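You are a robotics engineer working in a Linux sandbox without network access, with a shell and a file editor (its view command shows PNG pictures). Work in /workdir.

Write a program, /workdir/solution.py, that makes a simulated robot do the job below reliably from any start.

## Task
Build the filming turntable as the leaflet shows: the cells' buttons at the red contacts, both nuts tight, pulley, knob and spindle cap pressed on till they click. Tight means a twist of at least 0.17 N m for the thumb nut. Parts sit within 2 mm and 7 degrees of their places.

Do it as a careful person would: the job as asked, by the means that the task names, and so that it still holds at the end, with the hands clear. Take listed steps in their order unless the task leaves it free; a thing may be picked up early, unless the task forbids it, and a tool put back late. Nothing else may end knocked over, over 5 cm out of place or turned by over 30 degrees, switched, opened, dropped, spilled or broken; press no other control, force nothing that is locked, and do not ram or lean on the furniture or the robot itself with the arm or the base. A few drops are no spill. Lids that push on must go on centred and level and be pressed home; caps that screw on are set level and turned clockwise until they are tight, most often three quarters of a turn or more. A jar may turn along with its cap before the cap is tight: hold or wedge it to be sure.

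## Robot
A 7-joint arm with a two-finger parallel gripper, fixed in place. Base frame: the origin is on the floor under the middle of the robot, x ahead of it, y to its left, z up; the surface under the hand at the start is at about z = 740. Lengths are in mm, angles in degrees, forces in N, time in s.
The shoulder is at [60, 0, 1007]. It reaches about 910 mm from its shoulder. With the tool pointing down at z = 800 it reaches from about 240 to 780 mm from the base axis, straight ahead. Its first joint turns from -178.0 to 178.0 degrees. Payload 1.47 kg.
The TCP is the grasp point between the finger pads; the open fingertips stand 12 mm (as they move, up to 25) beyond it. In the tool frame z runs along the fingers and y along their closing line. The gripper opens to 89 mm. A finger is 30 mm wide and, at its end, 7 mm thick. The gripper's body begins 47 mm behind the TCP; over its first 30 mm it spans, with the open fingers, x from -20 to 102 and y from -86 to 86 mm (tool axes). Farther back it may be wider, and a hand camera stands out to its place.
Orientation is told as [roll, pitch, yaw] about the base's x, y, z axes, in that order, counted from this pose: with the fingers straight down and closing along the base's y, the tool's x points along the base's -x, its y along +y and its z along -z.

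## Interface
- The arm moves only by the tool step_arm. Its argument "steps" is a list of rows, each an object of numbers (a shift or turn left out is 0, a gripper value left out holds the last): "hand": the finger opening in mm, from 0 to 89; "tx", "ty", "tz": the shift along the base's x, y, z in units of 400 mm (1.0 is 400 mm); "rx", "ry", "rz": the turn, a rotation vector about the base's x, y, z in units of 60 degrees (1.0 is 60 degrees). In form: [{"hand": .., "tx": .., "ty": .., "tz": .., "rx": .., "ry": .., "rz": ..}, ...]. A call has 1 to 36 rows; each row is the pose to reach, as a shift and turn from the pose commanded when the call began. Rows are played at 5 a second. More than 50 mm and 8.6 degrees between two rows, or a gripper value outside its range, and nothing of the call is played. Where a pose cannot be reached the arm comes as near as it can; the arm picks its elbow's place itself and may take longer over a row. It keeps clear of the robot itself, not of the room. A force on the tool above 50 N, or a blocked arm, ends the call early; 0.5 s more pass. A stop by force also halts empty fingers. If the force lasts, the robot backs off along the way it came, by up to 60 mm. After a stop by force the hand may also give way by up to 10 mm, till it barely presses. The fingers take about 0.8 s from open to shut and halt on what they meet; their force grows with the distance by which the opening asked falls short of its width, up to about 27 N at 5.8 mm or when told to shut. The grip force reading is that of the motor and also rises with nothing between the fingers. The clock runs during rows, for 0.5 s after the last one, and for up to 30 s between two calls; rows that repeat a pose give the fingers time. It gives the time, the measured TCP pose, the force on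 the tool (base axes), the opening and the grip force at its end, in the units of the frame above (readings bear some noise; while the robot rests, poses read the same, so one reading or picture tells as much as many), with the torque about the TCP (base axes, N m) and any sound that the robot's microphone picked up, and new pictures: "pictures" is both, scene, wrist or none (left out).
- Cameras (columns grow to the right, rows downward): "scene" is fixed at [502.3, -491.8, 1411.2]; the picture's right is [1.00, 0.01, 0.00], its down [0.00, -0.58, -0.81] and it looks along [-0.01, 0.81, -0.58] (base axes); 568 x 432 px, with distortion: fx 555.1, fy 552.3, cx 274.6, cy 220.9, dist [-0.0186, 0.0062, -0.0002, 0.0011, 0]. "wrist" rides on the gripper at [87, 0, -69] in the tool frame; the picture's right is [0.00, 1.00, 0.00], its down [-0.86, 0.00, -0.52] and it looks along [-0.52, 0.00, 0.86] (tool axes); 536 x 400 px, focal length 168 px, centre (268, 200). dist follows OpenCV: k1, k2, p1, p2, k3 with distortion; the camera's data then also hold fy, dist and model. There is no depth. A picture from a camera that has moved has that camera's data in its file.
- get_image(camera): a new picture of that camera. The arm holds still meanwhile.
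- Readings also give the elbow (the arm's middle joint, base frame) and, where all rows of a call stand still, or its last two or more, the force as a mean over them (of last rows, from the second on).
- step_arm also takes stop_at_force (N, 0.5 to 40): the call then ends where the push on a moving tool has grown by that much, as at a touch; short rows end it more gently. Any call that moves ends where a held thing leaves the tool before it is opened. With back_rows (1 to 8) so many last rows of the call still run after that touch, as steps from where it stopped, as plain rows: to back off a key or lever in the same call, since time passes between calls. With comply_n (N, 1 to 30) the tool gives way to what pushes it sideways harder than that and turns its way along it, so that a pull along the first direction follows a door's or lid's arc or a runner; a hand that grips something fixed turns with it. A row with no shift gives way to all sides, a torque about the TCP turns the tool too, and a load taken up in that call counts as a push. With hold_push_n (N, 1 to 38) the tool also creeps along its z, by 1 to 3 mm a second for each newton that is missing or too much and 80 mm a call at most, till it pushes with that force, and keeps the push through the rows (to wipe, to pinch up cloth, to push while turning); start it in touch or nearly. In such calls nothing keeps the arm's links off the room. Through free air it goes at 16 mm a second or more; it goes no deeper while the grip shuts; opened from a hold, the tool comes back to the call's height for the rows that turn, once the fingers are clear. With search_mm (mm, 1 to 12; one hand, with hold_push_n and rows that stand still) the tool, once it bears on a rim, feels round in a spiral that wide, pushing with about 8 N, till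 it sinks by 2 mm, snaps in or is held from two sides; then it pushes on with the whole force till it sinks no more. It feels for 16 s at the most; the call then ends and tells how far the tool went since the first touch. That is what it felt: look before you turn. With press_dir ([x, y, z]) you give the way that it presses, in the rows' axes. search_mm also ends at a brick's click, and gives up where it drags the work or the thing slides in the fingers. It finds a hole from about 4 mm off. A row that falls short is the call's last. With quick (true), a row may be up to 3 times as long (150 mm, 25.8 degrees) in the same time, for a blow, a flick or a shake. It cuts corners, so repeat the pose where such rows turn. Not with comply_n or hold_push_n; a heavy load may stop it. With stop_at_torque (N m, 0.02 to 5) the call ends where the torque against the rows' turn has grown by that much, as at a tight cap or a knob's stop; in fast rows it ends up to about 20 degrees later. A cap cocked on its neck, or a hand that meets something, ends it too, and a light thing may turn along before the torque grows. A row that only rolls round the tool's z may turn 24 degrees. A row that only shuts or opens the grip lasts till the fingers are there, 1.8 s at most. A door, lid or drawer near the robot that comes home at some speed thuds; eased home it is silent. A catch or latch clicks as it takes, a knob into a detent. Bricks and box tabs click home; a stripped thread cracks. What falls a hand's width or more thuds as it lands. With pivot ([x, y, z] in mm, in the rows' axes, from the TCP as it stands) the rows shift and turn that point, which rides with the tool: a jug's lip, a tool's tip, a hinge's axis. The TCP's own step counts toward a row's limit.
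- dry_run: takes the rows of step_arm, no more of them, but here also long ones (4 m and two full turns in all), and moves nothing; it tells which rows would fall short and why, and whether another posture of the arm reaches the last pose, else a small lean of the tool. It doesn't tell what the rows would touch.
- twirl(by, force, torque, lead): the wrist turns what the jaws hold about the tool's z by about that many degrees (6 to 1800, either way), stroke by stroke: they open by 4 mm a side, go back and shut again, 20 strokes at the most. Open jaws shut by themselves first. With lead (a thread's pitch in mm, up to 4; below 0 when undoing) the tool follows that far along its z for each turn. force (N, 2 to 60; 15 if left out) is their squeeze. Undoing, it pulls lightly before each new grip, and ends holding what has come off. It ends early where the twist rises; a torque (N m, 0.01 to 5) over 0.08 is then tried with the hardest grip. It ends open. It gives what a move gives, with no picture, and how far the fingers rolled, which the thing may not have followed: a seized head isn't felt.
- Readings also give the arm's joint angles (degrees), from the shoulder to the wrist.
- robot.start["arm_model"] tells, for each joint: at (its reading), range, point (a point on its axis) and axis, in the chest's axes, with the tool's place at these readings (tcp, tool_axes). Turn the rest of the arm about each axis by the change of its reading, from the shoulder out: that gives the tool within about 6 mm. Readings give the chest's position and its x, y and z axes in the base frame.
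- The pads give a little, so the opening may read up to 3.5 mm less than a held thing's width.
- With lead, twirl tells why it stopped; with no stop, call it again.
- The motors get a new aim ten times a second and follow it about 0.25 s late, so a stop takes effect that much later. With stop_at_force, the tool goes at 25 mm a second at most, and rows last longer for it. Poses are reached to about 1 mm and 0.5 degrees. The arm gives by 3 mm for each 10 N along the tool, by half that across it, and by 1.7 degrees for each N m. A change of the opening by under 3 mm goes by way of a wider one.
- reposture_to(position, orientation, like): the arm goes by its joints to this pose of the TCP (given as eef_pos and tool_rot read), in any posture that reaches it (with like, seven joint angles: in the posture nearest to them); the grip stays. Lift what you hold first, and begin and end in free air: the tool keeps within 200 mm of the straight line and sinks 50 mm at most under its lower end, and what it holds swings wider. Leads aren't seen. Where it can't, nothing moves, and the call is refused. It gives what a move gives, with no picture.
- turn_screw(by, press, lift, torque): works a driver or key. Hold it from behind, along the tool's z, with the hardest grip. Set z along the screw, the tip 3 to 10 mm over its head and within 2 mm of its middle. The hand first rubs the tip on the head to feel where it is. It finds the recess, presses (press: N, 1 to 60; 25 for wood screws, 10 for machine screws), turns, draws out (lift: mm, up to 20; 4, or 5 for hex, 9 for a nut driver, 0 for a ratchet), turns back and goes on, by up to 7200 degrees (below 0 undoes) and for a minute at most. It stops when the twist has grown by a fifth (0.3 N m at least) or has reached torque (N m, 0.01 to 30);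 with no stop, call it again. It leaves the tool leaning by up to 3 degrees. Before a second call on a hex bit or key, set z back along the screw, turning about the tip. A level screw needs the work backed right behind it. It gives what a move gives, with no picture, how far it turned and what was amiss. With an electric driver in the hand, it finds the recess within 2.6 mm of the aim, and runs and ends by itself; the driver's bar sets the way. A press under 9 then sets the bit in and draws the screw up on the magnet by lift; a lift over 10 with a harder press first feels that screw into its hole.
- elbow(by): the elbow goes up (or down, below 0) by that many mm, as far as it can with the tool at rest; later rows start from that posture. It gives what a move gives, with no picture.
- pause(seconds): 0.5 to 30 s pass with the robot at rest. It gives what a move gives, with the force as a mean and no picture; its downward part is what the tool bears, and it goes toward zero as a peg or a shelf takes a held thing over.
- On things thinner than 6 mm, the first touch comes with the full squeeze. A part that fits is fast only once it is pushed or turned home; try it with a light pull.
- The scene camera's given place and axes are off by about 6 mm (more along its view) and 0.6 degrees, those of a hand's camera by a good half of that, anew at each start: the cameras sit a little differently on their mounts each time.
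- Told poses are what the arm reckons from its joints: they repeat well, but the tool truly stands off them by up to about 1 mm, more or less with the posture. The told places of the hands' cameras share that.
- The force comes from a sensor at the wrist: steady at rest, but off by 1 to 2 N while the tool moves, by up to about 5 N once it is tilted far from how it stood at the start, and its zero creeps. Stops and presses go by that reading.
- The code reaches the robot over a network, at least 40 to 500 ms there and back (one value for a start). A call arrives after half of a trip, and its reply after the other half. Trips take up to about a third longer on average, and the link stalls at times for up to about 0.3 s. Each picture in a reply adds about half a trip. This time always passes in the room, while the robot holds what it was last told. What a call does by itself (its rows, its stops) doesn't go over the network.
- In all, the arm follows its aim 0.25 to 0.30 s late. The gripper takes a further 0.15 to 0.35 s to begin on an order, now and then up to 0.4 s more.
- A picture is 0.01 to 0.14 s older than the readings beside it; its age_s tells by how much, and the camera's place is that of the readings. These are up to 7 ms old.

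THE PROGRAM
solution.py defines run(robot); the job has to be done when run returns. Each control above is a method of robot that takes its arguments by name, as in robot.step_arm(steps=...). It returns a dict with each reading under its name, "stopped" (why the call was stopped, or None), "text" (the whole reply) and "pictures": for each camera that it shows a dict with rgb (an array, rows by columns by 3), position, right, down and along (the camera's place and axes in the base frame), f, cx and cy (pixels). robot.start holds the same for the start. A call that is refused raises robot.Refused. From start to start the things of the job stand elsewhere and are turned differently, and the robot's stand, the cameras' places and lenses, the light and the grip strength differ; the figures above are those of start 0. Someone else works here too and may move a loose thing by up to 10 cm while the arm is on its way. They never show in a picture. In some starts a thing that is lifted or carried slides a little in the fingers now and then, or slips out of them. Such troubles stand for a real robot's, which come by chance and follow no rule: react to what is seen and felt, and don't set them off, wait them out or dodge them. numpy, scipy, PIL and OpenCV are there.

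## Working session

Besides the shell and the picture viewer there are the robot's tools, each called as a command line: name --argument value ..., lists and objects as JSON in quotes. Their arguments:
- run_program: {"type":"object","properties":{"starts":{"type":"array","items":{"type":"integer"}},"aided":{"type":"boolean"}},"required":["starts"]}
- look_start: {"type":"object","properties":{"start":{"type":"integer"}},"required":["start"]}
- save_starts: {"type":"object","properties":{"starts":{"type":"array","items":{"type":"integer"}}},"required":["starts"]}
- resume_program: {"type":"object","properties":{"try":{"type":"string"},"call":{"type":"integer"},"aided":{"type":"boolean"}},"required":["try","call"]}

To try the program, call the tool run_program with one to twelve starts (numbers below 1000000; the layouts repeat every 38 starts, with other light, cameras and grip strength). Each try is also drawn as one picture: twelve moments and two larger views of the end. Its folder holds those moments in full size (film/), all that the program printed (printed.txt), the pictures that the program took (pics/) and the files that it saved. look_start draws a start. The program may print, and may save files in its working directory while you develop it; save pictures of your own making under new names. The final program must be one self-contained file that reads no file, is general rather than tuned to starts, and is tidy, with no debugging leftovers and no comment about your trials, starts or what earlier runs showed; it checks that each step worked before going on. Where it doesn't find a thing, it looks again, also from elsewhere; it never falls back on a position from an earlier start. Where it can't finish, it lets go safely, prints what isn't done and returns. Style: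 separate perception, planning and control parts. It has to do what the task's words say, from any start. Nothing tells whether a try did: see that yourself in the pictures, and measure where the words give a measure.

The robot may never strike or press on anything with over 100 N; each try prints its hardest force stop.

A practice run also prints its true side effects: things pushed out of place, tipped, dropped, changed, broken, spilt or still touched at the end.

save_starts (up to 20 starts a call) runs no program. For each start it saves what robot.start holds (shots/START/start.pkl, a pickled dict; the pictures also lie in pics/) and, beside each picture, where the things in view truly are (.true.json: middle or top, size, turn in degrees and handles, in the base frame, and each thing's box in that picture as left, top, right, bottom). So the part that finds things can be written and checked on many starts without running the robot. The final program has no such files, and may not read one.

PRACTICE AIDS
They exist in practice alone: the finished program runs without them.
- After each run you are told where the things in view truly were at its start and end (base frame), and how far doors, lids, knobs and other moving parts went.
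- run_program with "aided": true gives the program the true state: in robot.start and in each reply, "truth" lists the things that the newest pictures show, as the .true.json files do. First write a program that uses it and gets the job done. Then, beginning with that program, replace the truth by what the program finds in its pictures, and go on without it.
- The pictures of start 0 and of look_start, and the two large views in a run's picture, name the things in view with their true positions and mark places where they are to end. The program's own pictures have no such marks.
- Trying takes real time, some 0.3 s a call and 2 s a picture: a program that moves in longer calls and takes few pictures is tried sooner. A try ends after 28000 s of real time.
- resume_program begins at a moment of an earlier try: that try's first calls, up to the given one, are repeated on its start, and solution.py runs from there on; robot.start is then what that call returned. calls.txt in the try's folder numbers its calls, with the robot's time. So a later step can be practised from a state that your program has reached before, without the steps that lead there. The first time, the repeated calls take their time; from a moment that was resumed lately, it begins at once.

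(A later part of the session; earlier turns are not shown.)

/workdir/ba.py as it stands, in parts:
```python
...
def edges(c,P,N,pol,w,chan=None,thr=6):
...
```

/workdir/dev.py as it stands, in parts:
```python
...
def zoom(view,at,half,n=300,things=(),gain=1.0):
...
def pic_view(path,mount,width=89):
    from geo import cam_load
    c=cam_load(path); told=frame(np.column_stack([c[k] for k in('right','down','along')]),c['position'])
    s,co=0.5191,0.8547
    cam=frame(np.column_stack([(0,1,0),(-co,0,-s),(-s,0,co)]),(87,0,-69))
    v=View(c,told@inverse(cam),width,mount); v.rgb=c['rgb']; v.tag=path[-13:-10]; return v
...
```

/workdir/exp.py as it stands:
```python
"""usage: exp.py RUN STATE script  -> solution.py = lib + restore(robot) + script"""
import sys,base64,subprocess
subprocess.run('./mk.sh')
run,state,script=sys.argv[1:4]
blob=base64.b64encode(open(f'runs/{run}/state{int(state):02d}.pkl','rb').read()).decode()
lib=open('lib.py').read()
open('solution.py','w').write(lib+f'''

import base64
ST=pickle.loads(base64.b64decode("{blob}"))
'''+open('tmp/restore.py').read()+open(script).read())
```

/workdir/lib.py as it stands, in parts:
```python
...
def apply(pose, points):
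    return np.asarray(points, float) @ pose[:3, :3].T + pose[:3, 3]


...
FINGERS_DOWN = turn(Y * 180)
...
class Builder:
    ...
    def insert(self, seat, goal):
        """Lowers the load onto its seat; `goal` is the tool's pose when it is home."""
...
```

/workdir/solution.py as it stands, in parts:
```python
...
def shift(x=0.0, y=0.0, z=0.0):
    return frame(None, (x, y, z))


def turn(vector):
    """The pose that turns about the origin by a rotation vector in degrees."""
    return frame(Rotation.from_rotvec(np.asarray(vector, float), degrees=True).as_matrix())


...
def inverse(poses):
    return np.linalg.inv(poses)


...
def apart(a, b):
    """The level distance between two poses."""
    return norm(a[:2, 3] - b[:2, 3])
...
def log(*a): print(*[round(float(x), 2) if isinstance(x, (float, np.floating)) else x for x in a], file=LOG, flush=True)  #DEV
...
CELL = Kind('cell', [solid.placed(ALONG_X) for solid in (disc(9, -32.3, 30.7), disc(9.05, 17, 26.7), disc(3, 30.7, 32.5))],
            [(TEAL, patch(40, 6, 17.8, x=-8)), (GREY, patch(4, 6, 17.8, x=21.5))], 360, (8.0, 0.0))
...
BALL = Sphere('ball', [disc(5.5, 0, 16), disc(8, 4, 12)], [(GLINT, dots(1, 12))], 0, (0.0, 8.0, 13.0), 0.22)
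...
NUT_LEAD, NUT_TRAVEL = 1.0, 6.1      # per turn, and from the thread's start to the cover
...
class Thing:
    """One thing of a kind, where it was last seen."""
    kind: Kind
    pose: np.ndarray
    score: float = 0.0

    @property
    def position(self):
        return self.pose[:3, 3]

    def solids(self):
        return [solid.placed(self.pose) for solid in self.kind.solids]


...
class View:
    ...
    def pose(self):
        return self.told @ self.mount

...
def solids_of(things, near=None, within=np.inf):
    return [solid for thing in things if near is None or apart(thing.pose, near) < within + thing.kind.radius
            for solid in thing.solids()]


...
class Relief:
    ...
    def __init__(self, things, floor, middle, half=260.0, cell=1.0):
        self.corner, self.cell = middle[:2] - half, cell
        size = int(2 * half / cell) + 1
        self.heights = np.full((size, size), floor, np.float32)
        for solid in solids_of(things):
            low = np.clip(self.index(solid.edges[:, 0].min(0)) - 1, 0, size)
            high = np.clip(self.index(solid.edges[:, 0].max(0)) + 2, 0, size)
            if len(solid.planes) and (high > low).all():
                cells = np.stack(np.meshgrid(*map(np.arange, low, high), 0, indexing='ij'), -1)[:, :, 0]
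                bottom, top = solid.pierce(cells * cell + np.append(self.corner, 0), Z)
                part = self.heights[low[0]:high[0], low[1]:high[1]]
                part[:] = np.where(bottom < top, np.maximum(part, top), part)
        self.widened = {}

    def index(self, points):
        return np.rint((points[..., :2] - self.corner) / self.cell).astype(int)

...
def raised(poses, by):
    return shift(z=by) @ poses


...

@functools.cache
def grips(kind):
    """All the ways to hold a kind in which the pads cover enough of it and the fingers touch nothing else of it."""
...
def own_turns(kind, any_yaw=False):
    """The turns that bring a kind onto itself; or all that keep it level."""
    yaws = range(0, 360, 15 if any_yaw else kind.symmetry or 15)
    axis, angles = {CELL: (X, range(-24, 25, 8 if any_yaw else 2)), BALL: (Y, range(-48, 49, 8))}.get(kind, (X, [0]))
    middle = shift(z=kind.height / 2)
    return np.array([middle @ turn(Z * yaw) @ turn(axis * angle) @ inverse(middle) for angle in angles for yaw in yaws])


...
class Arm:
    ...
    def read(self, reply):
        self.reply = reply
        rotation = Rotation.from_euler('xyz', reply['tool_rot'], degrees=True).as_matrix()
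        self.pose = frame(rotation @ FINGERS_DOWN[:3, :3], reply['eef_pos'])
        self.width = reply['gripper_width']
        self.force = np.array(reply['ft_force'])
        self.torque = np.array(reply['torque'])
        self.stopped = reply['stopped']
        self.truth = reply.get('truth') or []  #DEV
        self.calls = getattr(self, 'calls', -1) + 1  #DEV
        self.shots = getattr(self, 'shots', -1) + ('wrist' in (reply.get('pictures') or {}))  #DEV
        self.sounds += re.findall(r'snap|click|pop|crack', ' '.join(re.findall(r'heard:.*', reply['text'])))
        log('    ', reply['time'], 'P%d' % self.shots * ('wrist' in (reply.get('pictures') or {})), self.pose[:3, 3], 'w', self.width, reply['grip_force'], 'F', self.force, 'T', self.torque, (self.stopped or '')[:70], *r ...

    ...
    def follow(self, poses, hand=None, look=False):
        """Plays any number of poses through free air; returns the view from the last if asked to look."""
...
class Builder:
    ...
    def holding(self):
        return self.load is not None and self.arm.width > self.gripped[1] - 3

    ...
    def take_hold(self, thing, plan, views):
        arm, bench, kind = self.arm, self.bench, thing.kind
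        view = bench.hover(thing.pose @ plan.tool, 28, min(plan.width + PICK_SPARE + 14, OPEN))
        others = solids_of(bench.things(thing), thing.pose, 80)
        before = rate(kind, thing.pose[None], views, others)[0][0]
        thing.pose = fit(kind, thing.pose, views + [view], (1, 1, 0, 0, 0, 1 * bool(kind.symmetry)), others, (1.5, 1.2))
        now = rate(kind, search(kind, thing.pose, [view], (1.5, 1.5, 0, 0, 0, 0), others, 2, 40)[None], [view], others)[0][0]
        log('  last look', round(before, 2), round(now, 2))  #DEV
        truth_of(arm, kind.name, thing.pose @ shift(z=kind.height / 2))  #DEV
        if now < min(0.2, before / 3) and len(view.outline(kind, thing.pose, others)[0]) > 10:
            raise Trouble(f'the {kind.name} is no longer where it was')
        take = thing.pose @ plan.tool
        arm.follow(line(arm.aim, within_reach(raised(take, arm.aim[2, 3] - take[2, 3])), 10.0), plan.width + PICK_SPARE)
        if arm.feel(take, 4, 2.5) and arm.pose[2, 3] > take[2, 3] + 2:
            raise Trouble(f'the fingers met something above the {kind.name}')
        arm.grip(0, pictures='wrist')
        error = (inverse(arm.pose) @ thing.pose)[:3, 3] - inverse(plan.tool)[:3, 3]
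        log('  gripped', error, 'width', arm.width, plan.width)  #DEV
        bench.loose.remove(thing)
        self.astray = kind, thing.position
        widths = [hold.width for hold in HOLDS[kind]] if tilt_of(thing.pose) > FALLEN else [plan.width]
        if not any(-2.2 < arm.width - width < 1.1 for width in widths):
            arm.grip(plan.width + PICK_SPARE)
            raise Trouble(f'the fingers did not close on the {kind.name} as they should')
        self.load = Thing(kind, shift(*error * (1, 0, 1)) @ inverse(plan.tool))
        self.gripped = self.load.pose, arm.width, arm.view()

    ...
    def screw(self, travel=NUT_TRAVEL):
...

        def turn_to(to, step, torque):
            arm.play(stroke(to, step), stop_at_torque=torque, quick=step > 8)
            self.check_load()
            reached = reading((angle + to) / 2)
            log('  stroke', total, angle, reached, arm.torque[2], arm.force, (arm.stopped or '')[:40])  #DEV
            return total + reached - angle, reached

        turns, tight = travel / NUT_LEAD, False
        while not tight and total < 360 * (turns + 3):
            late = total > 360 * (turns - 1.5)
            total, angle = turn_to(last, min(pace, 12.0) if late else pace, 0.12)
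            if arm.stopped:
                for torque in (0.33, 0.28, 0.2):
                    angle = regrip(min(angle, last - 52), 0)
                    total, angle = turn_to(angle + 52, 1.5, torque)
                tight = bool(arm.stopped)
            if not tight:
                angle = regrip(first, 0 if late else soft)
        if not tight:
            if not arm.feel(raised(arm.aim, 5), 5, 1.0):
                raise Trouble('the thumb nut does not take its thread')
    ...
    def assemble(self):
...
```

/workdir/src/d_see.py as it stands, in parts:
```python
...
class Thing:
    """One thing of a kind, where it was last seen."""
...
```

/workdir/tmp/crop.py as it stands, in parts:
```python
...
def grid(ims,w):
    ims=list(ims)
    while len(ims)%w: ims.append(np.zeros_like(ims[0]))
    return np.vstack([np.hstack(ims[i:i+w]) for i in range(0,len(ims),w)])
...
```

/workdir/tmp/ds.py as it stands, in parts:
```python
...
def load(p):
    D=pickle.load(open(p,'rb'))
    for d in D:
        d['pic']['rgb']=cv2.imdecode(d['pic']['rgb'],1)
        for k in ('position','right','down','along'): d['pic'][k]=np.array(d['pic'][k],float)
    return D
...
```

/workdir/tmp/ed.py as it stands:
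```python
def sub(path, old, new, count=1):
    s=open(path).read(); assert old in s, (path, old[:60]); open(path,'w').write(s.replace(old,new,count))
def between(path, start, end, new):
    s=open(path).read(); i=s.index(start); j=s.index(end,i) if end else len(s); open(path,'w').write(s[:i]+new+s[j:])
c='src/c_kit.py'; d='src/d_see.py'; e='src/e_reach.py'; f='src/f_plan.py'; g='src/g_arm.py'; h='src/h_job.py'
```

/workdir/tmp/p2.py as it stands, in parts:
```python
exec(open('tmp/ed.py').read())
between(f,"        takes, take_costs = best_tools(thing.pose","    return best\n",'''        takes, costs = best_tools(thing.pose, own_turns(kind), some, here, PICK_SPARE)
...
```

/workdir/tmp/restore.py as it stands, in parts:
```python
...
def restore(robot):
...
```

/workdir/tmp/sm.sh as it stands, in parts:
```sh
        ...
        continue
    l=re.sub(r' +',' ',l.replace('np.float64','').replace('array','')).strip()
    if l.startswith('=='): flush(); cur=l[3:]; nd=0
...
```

```bash
cd /workdir && python - <<'EOF'
exec(open('tmp/ed.py').read())
between(f,'    axis, angles = {CELL','@functools.cache\ndef hand_points','''    rolls = {CELL: range(-24, 25, 8 if any_yaw else 2), BALL: (0, -7, 7)}.get(kind, [0])
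    pitches = range(-48, 49, 8) if kind is BALL else [0]
    middle = shift(z=kind.height / 2)
    return np.array([middle @ turn(Z * yaw) @ turn(X * roll) @ turn(Y * pitch) @ inverse(middle)
                     for roll, pitch, yaw in itertools.product(rolls, pitches, yaws)])


''')
sub(d,"""    score: float = 0.0

    @property""","""    score: float = 0.0
    berth: float = 0.0               # how much farther than usual the hand keeps away from it

    @property""")
sub(f,"""        for solid in solids_of(things):
            low = np.clip(self.index(solid.edges[:, 0].min(0)) - 1, 0, size)
            high = np.clip(self.index(solid.edges[:, 0].max(0)) + 2, 0, size)
""","""        for solid, berth in [(solid, thing.berth) for thing in things for solid in thing.solids()]:
            low = np.clip(self.index(solid.edges[:, 0].min(0) - berth) - 1, 0, size)
            high = np.clip(self.index(solid.edges[:, 0].max(0) + berth) + 2, 0, size)
""")
sub(f,"np.append(self.corner, 0), Z)","np.append(self.corner, 0), Z, berth)")
sub(h,"""> take[2, 3] + 2:
""","""> take[2, 3] + 2:
            for other in bench.loose:
                other.berth += 2.0 * (other is not thing and apart(other.pose, take) < other.kind.radius + plan.width / 2 + 30)
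""")
sub(h,"return self.load is not None and self.arm.width > self.gripped[1] - 3","return self.load is not None and self.arm.width > self.gripped[1] - 3 and self.arm.squeeze > 2")
sub(g,"        self.width = reply['gripper_width']\n","        self.width, self.squeeze = reply['gripper_width'], reply['grip_force']\n")
sub(h,"""        turns, tight = travel / NUT_LEAD, False
        while not tight and total < 360 * (turns + 3):
            late = total > 360 * (turns - 1.5)
            total, angle = turn_to(last, min(pace, 12.0) if late else pace, 0.12)
            if arm.stopped:
""","""        def caught():
            \"\"\"Whether the thread holds against a light pull.\"\"\"
            at, before = arm.aim, arm.force[2]
            arm.follow([raised(at, 2.5)])
            pull = -arm.force[2]
            log('  pull', before, arm.force, arm.pose[2, 3] - at[2, 3], arm.torque)  #DEV
            arm.follow([at])
            return pull > 1.5

        turns, tight = travel / NUT_LEAD, False
        while not tight and total < 360 * (turns + 3):
            late, fresh = total > 360 * (turns - 1.5), total == 0
            total, angle = turn_to(last, min(pace, 12.0) if late else pace, 0.12)
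            stopped = arm.stopped
            if total < 700:
                caught()
            if total > 600:
                raise SystemExit
            if stopped:
""")
EOF
cat > tmp/x4.py <<'EOF'
def run(robot):
    b=restore(robot)
    try: b.assemble()
    except SystemExit: pass
EOF
grep -h '^== thumb' runs/023_start134/log.txt runs/023_start114/log.txt runs/023_start132/log.txt; python exp.py 023_start134 3 tmp/x4.py; grep -c . solution.py
```

```text
== thumb nut 259.1 call 77
== thumb nut 659.8 call 203
== thumb nut 253.3 call 75
== thumb nut 408.2 call 122
== thumb nut 227.8 call 68
== thumb nut 378.5 call 115
1701
```

resume_program --try "023_start134" --call 77 --aided true

```text
start 134: the program ran to its end; ended at 410 s after 60 calls; force stops 0; side effects: tt nut2 is still touched; picture: runs/024_start134/film.png
truly, at the start (base frame, mm): turntable base middle [495.0, 485.0, 773.0], turned -61.0 degrees; small motor middle [419.0, 355.0, 752.0], turned -115.0 degrees; idler wheel middle [228.0, 491.0, 747.0], turned -73.0 degrees; thrust bearing middle [291.0, 426.0, 744.0], turned -91.0 degrees; drive wheel middle [218.0, 582.0, 748.0], turned 140.0 degrees; steel ball middle [567.0, 175.0, 748.0], turned -79.0 degrees; steel ball middle [642.0, 155.0, 748.0], turned -116.0 degrees; steel ball middle [367.0, 401.0, 748.0], turned 134.0 degrees; steel ball middle [540.0, 205.0, 761.0], turned 138.0 degrees; cell cover middle [736.0, 364.0, 759.0], turned -47.0 degrees; control board middle [786.0, 223.0, 751.0], turned 52.0 degrees; turntable platter middle [368.0, 685.0, 747.0], turned -45.0 degrees; walnut riser middle [212.0, 698.0, 757.0], turned 37.0 degrees; drive pulley middle [370.0, 417.0, 746.0], turned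 -132.0 degrees; teal cell middle [628.0, 321.0, 757.0], turned -47.0 degrees; teal cell middle [685.0, 260.0, 757.0], turned -47.0 degrees
truly, at the end (base frame, mm): turntable base middle [494.0, 484.0, 773.0], turned -61.0 degrees; small motor middle [419.0, 355.0, 752.0], turned -115.0 degrees; idler wheel middle [228.0, 491.0, 747.0], turned -73.0 degrees; thrust bearing middle [291.0, 426.0, 744.0], turned -91.0 degrees; drive wheel middle [218.0, 582.0, 748.0], turned 140.0 degrees; steel ball middle [567.0, 175.0, 748.0], turned -79.0 degrees; steel ball middle [642.0, 155.0, 748.0], turned -116.0 degrees; steel ball middle [367.0, 401.0, 748.0], turned 134.0 degrees; steel ball middle [516.0, 260.0, 748.0], turned 138.0 degrees; cell cover middle [560.0, 435.0, 777.0], turned 119.0 degrees; control board middle [786.0, 223.0, 751.0], turned 52.0 degrees; turntable platter middle [368.0, 685.0, 747.0], turned -45.0 degrees; walnut riser middle [212.0, 698.0, 757.0], turned 37.0 degrees; drive pulley middle [370.0, 417.0, 746.0], turned -132.0 degrees; teal cell middle [547.0, 429.0, 763.0], turned -62.0 degrees; thumb nut middle [588.0, 535.0, 746.0], turned 92.0 degrees
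Trying again: the thumb nut has left the fingers
```

```bash
cd /workdir && cl(){ sed 's/np.float64//g; s/array//g' | tr -s ' ' | cut -c1-${1:-200}; }; cat runs/024_start134/log.txt | cl 190 | sed -n 5,110p
```

```text
 seen thumb nut [540.32 195.91 741.1 ] [ 0.03 -0.43 0. ] 0.7 0
 seen ball [543.42 191.13 741.1 ] [ 3.61 -13.47 -12.17] 0.12 0
 seen thumb nut [530.08 255.24 741.1 ] [ 0.04 -0.53 0. ] 0.75 0
 plan 0.53 [534.91 28.5 767.73 0. 0. 1.5 ] [674.24 44.68 806.73 0. 0. 43.9 ] [ 0. -0. 26.63] 25
 266.4 P3 [530.3 255.2 795.5] w 46.8 0.1 F [ 0.2 -0.2 0.2] T [ 0.02 0.04 -0.01] 
 last look 0.95 0.89
 268.4 [530.2 255.2 795.5] w 32.8 0.0 F [ 0.3 -0.6 0.1] T [0.08 0.07 0. ] 
 271.7 [530. 255.7 767.4] w 32.8 0.1 F [ 0.3 -0.2 0. ] T [0.02 0.06 0. ] 
 273.2 P4 [530. 255.7 767.4] w 24.5 25.9 F [ 0.3 -0.2 -0.1] T [0.01 0.05 0. ] 
 gripped [-0.18 0.38 -0.33] width 24.5 25
 275.0 [529.9 255.5 787.5] w 24.5 25.8 F [ 0.4 -0.5 -0.6] T [ 0.05 0.07 -0.01] 
 278.9 P5 [539.3 474.1 829.2] w 24.1 26.0 F [ 0.3 -0.6 -0.3] T [ 0.08 0.06 -0.01] 
 slide 1.75 0 0.47 still [0.25] best 1.75 0 0.47
 shows base [0.8 0.96] [-0.06 -0.11 0. ]
 base [ 0.02 -0.36 -0.15] -0.13 [0.79]
 280.5 [539.1 474. 821.8] w 24.1 26.1 F [ 0.4 -0.4 -0.5] T [ 0.05 0.08 -0.01] 
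 283.3 [539.2 474. 814.3] w 24.1 25.9 F [ 0.2 -1. 0.6] T [ 0.12 0.07 -0.01] stopped in row 11: the force on the tool changed by as much as was ask
 depth [-0.38 0.39 6.15] []
 strokes 0 165 20.0
 285.9 [539.2 474.1 814.2] w 24.1 25.9 F [ 0.3 -0.3 2.6] T [0.01 0.06 0. ] 
 stroke 0.0 0.0 165.2 0.0 [ 0.3 -0.3 2.6] 
 287.1 [539.1 473.8 816.1] w 24.1 25.9 F [ 0.3 -0.4 -0.6] T [ 0.04 0.06 -0.01] 
 pull 2.6 [ 0.3 -0.4 -0.6] 2.6 [ 0.04 0.06 -0.01]
 288.4 [539.2 474.3 814.3] w 24.1 25.4 F [-0.2 -0.8 1.1] T [0.04 0.05 0. ] 
 292.3 [539.1 474.2 813.1] w 22.3 0.1 F [ 0. -0.4 0.3] T [ 0.04 0.02 -0.01] 
 294.7 [538.6 473.7 812.7] w 22.3 0.2 F [ 0.2 -0.2 -0.6] T [ 0.01 0.05 -0.01] 
!! trouble the thumb nut has left the fingers call 15
 296.2 [539.1 473.7 813.1] w 29.2 0.1 F [ 0.5 -0.4 -0.2] T [ 0.05 0.09 -0.01] 
 298.6 [539.3 473.6 842.9] w 29.2 0.1 F [ 0. -0.6 0. ] T [ 0.07 0.02 -0.01] 
 301.1 P6 [511.6 501.8 861.9] w 88.6 0.1 F [ 0.3 -0.5 -0.2] T [ 0.06 0.06 -0.01] 
 305.2 P7 [444.1 447.1 861.9] w 88.6 0.1 F [ 0.3 -0.4 -0.2] T [ 0.05 0.07 -0.01] 
 found thumb nut 0 [(([587.92, 534.16, 741.1 ]), (0.56), 0)]
 LOST thumb nut from [530.1 255.27 741.1 ] at [538.6 473.7 812.7] call 19 [([212.0, 698.0, 757.0], 0)]
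 310.4 P8 [468.5 391.6 872.1] w 88.6 0.1 F [ 0.4 -0.2 0. ] T [ 0.01 0.08 -0.01] 
 312.6 P9 [405.3 447.9 872. ] w 88.6 0.1 F [ 0.3 -0.6 0.2] T [ 0.07 0.06 -0.01] 
 shows base [0.76 0.93] [-0.25 0.46 0. ]
 316.1 P10 [472.7 132.8 812.7] w 88.6 0.1 F [ 0.4 -0.6 0. ] T [ 0.06 0.08 -0.01] 
 318.0 P11 [447.6 194.9 812.5] w 88.6 0.1 F [ 0.3 -0.7 -0.2] T [ 0.08 0.07 -0.01] 
 seen ball [565.17 175.22 741.1 ] [-1.68 0.59 0. ] 0.44 0
 seen ball [539.9 204.57 753.59] [ 0.09 -0.03 0.32] 0.52 0
 seen thumb nut [540.2 196.43 741.1 ] [-0.12 0.52 0. ] 0.71 0
 move aside ball
 320.4 P12 [473.8 140.6 827.7] w 88.6 0.2 F [ 0.4 -0.1 0. ] T [ 0.01 0.08 -0.01] 
 322.4 P13 [447.6 202.7 827.3] w 88.6 0.0 F [ 0.2 -0.6 -0.2] T [0.06 0.05 0. ] 
 seen ball [565.35 175.25 741.1 ] [0.18 0.02 0. ] 0.5 0
 seen thumb nut [540.37 196.18 741.1 ] [ 0.18 -0.25 0. ] 0.77 0
 seen ball [540.19 204.66 752.35] [ 0.29 0.09 -1.24] 0.49 0
 stage 0.55 [521.98 23.08 780.17 0. 0. 6.92] [516.01 260.16 741.1 ] [ 0. -0. 27.82] 16 tilt 0.0 0.0 [525. 29.71 768.92 0. 0. 0.29]
 329.7 P14 [540.1 205.1 807.9] w 37.4 0.1 F [ 0.1 -0.5 -0.1] T [ 0.05 0.03 -0.02] 
 last look 0.71 0.52
 TRUTH steel ball [ 26.84 -29.76 -12.35] yaw -79 tilt 0
 TRUTH steel ball [-0.16 0.24 0.65] yaw 138 tilt 0
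 331.8 [540. 205.1 807.9] w 23.8 0.1 F [ 0.2 -0.7 -0.1] T [ 0.09 0.05 -0.01] 
 335.0 [540.2 204.3 780. ] w 23.8 0.1 F [ 0.1 -0.6 0.4] T [ 0.07 0.03 -0.01] 
 336.5 P15 [540.2 204.7 780. ] w 15.8 25.5 F [ 0.2 -0.7 0. ] T [ 0.09 0.04 -0.02] 
 gripped [-0.05 -0.22 -0.17] width 15.8 16
 338.3 [539.7 204.8 799.6] w 15.8 25.6 F [ 0.3 -0.4 -0.5] T [ 0.04 0.07 -0.02] 
 340.2 P16 [515.7 260.9 799.7] w 15.8 25.7 F [ 0.2 -0.5 -0.3] T [ 0.05 0.05 -0.01] 
 slide 0.0 0 0.84 still [0.84] best 0.0 0 0.84
 TRUTH steel ball [0.27 0.19 0.95] yaw 138 tilt 1
 342.4 [516.2 260.4 778.7] w 15.8 26.1 F [ 0.1 -0.7 -0.1] T [ 0.09 0.03 -0.01] 
 345.9 [516.2 260.2 767. ] w 15.8 25.7 F [ 0. -0.4 0.2] T [ 0.04 0. -0.01] stopped in row 14: the force on the tool changed by as much as was ask
 347.4 [516.1 260.2 767. ] w 21.2 0.1 F [ 0.3 -0.7 0. ] T [ 0.08 0.06 -0.01] 
 349.4 [515.8 260.1 801.7] w 21.2 0.0 F [ 0.2 -0.8 0.1] T [ 0.1 0.05 -0.01] 
 351.7 P17 [472.7 132.4 812.3] w 88.9 0.0 F [ 0.2 -0.6 -0.1] T [ 0.06 0.05 -0.01] 
 353.6 P18 [448.1 195.2 813. ] w 88.9 0.1 F [ 0.1 -0.3 -0.4] T [ 0.02 0.03 -0.01] 
 seen ball [565.49 174.89 741.1 ] [ 0.14 -0.36 0. ] 0.48 0
 seen ball [516.24 259.12 741.1 ] [ 0.23 -1.04 0. ] 0.49 0
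 seen thumb nut [540.15 196.02 741.1 ] [-0.23 -0.16 0. ] 0.76 0
 plan 0.7 [518.62 22.21 767.73 0. 0. -37.21] [673.91 44.66 806.73 0. 0. 43.79] [ 0. -0. 26.63] 25
 356.8 P19 [540.2 195.8 794.8] w 47.2 0.1 F [-0.2 -0.6 -0.3] T [ 0.06 -0.01 -0.02] 
 last look 0.95 0.9
 358.7 [540.1 195.7 794.8] w 33.1 0.0 F [ 0.1 -0.6 -0.1] T [ 0.07 0.03 -0.01] 
 362.0 [539.9 196.3 767.8] w 33.1 0.2 F [ 0.3 -0.7 0. ] T [ 0.09 0.05 -0.01] 
 363.4 P20 [539.9 196.3 768.1] w 24.8 26.1 F [-0.1 -0.7 0.5] T [ 0.07 0.04 -0.02] 
 gripped [0.15 0. 0.37] width 24.8 25
 365.2 [540. 196.1 787.4] w 24.8 25.9 F [ 0.2 -0.5 -0.4] T [ 0.06 0.05 -0.02] 
 370.0 P21 [539.9 473.6 829.4] w 24.8 25.7 F [ 0.3 -0.9 -0.6] T [ 0.1 0.06 -0.01] 
 slide 0.0 0 0.28 still [0.28] best 0.0 0 0.28
 shows base [0.79 0.96] [-0.86 -0.18 0. ]
 base [-0.39 -0.03 0.04] -0.02 [0.79]
 372.0 [538.9 473.4 820.4] w 24.8 26.2 F [-0.1 -0.4 -0.5] T [ 0.03 -0.01 -0.01] 
 374.3 [539.4 473.3 812.2] w 24.5 26.2 F [ 0.1 -0.9 0.4] T [ 0.07 -0.03 -0.03] stopped in row 8: the force on the tool changed by as much as was aske
 depth [0.2 0.77 5.1 ] []
 strokes 0 165 20.0
 376.8 [539. 475.6 811.4] w 24.5 26.1 F [-0.8 2.2 -1. ] T [0.2 0.05 0. ] 
 stroke 0.0 0.0 165.1 0.0 [-0.8 2.2 -1. ] 
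 378.1 [539. 475.6 811.4] w 24.5 25.8 F [ 1. 4.5 -5.8] T [0.25 0.02 0.01] 
 resync 3.12
 pull -1.0 [ 1. 4.5 -5.8] -0.0 [0.25 0.02 0.01]
 379.4 [539. 475.6 811.4] w 24.5 26.4 F [ 2.1 6.3 -6.2] T [0.22 0.04 0. ] 
 resync 1.86
 383.9 [539.6 469.8 813.9] w 24.8 7.4 F [-2.6 -1.7 0.3] T [0.07 0.05 0. ] 
 386.3 [539.4 473.7 814.6] w 24.1 6.0 F [-0.3 4.4 0. ] T [0.17 0. 0. ] 
 stroke 165.1 -0.5 164.7 0.0 [-0.3 4.4 0. ] 
 387.6 [539.4 472.6 815.2] w 24.1 5.0 F [ 0.3 3.4 -2.4] T [ 0.13 0. -0.01] 
 resync 2.13
 pull 0.0 [ 0.3 3.4 -2.4] 4.26 [ 0.13 0. -0.01]
 388.8 [539.7 472.5 815. ] w 24.1 6.5 F [-3.5 -1.6 3.7] T [ 0.07 0.1 -0.01] 
 resync 4.27
 393.3 [539.4 472.7 807.6] w 24.8 6.9 F [-1.3 -0.8 0.4] T [ 0.07 0.07 -0.01] 
 396.5 [539.3 473. 807.1] w 24.1 4.6 F [-0.7 -0.2 -0.4] T [ 0.08 0.01 -0.03] 
 stroke 330.3 0.0 165.0 -0.03 [-0.7 -0.2 -0.4] 
 397.8 [539.7 472.8 808.9] w 24.1 4.1 F [-2.6 -1.3 -2.6] T [ 0.08 0.03 -0.01] 
 resync 4.21
 pull -0.4 [-2.6 -1.3 -2.6] -1.58 [ 0.08 0.03 -0.01]
```

```bash
cd /workdir && export OMP_NUM_THREADS=1 OPENBLAS_NUM_THREADS=1 && cat > tmp/v8.py <<'EOF'
import sys; sys.path.insert(0,'.')
from tmp.c1 import *
# run, state run, kind, held xyz, pictures
run,srun,name,held,ps=eval(sys.argv[1]); half=float(sys.argv[2])
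st=pickle.load(open(f'runs/{srun}/state00.pkl','rb')); paths=sorted(glob.glob(f'runs/{run}/pics/*_wrist.png')); k=KINDS[name]; ims=[]
for over in (0,1):
  for P in ps:
    v=pic_view(paths[P],st['mount'],25); pose=v.tool@shift(*held)@FINGERS_DOWN
    ims.append(zoom(v,apply(pose,Z*k.height/2),half,380,[Thing(k,pose)]*over,2.0))
cv2.imwrite('tmp/o.png',grid(ims,len(ps)))
EOF
ls runs/024_start134/pics | head -5; python tmp/v8.py "'024_start134','023_start134','thumb nut',(0,0,26.4),[4,5,20,21]" 20
```

```text
103_wrist.json
103_wrist.png
104_wrist.json
104_wrist.png
105_wrist.json
```

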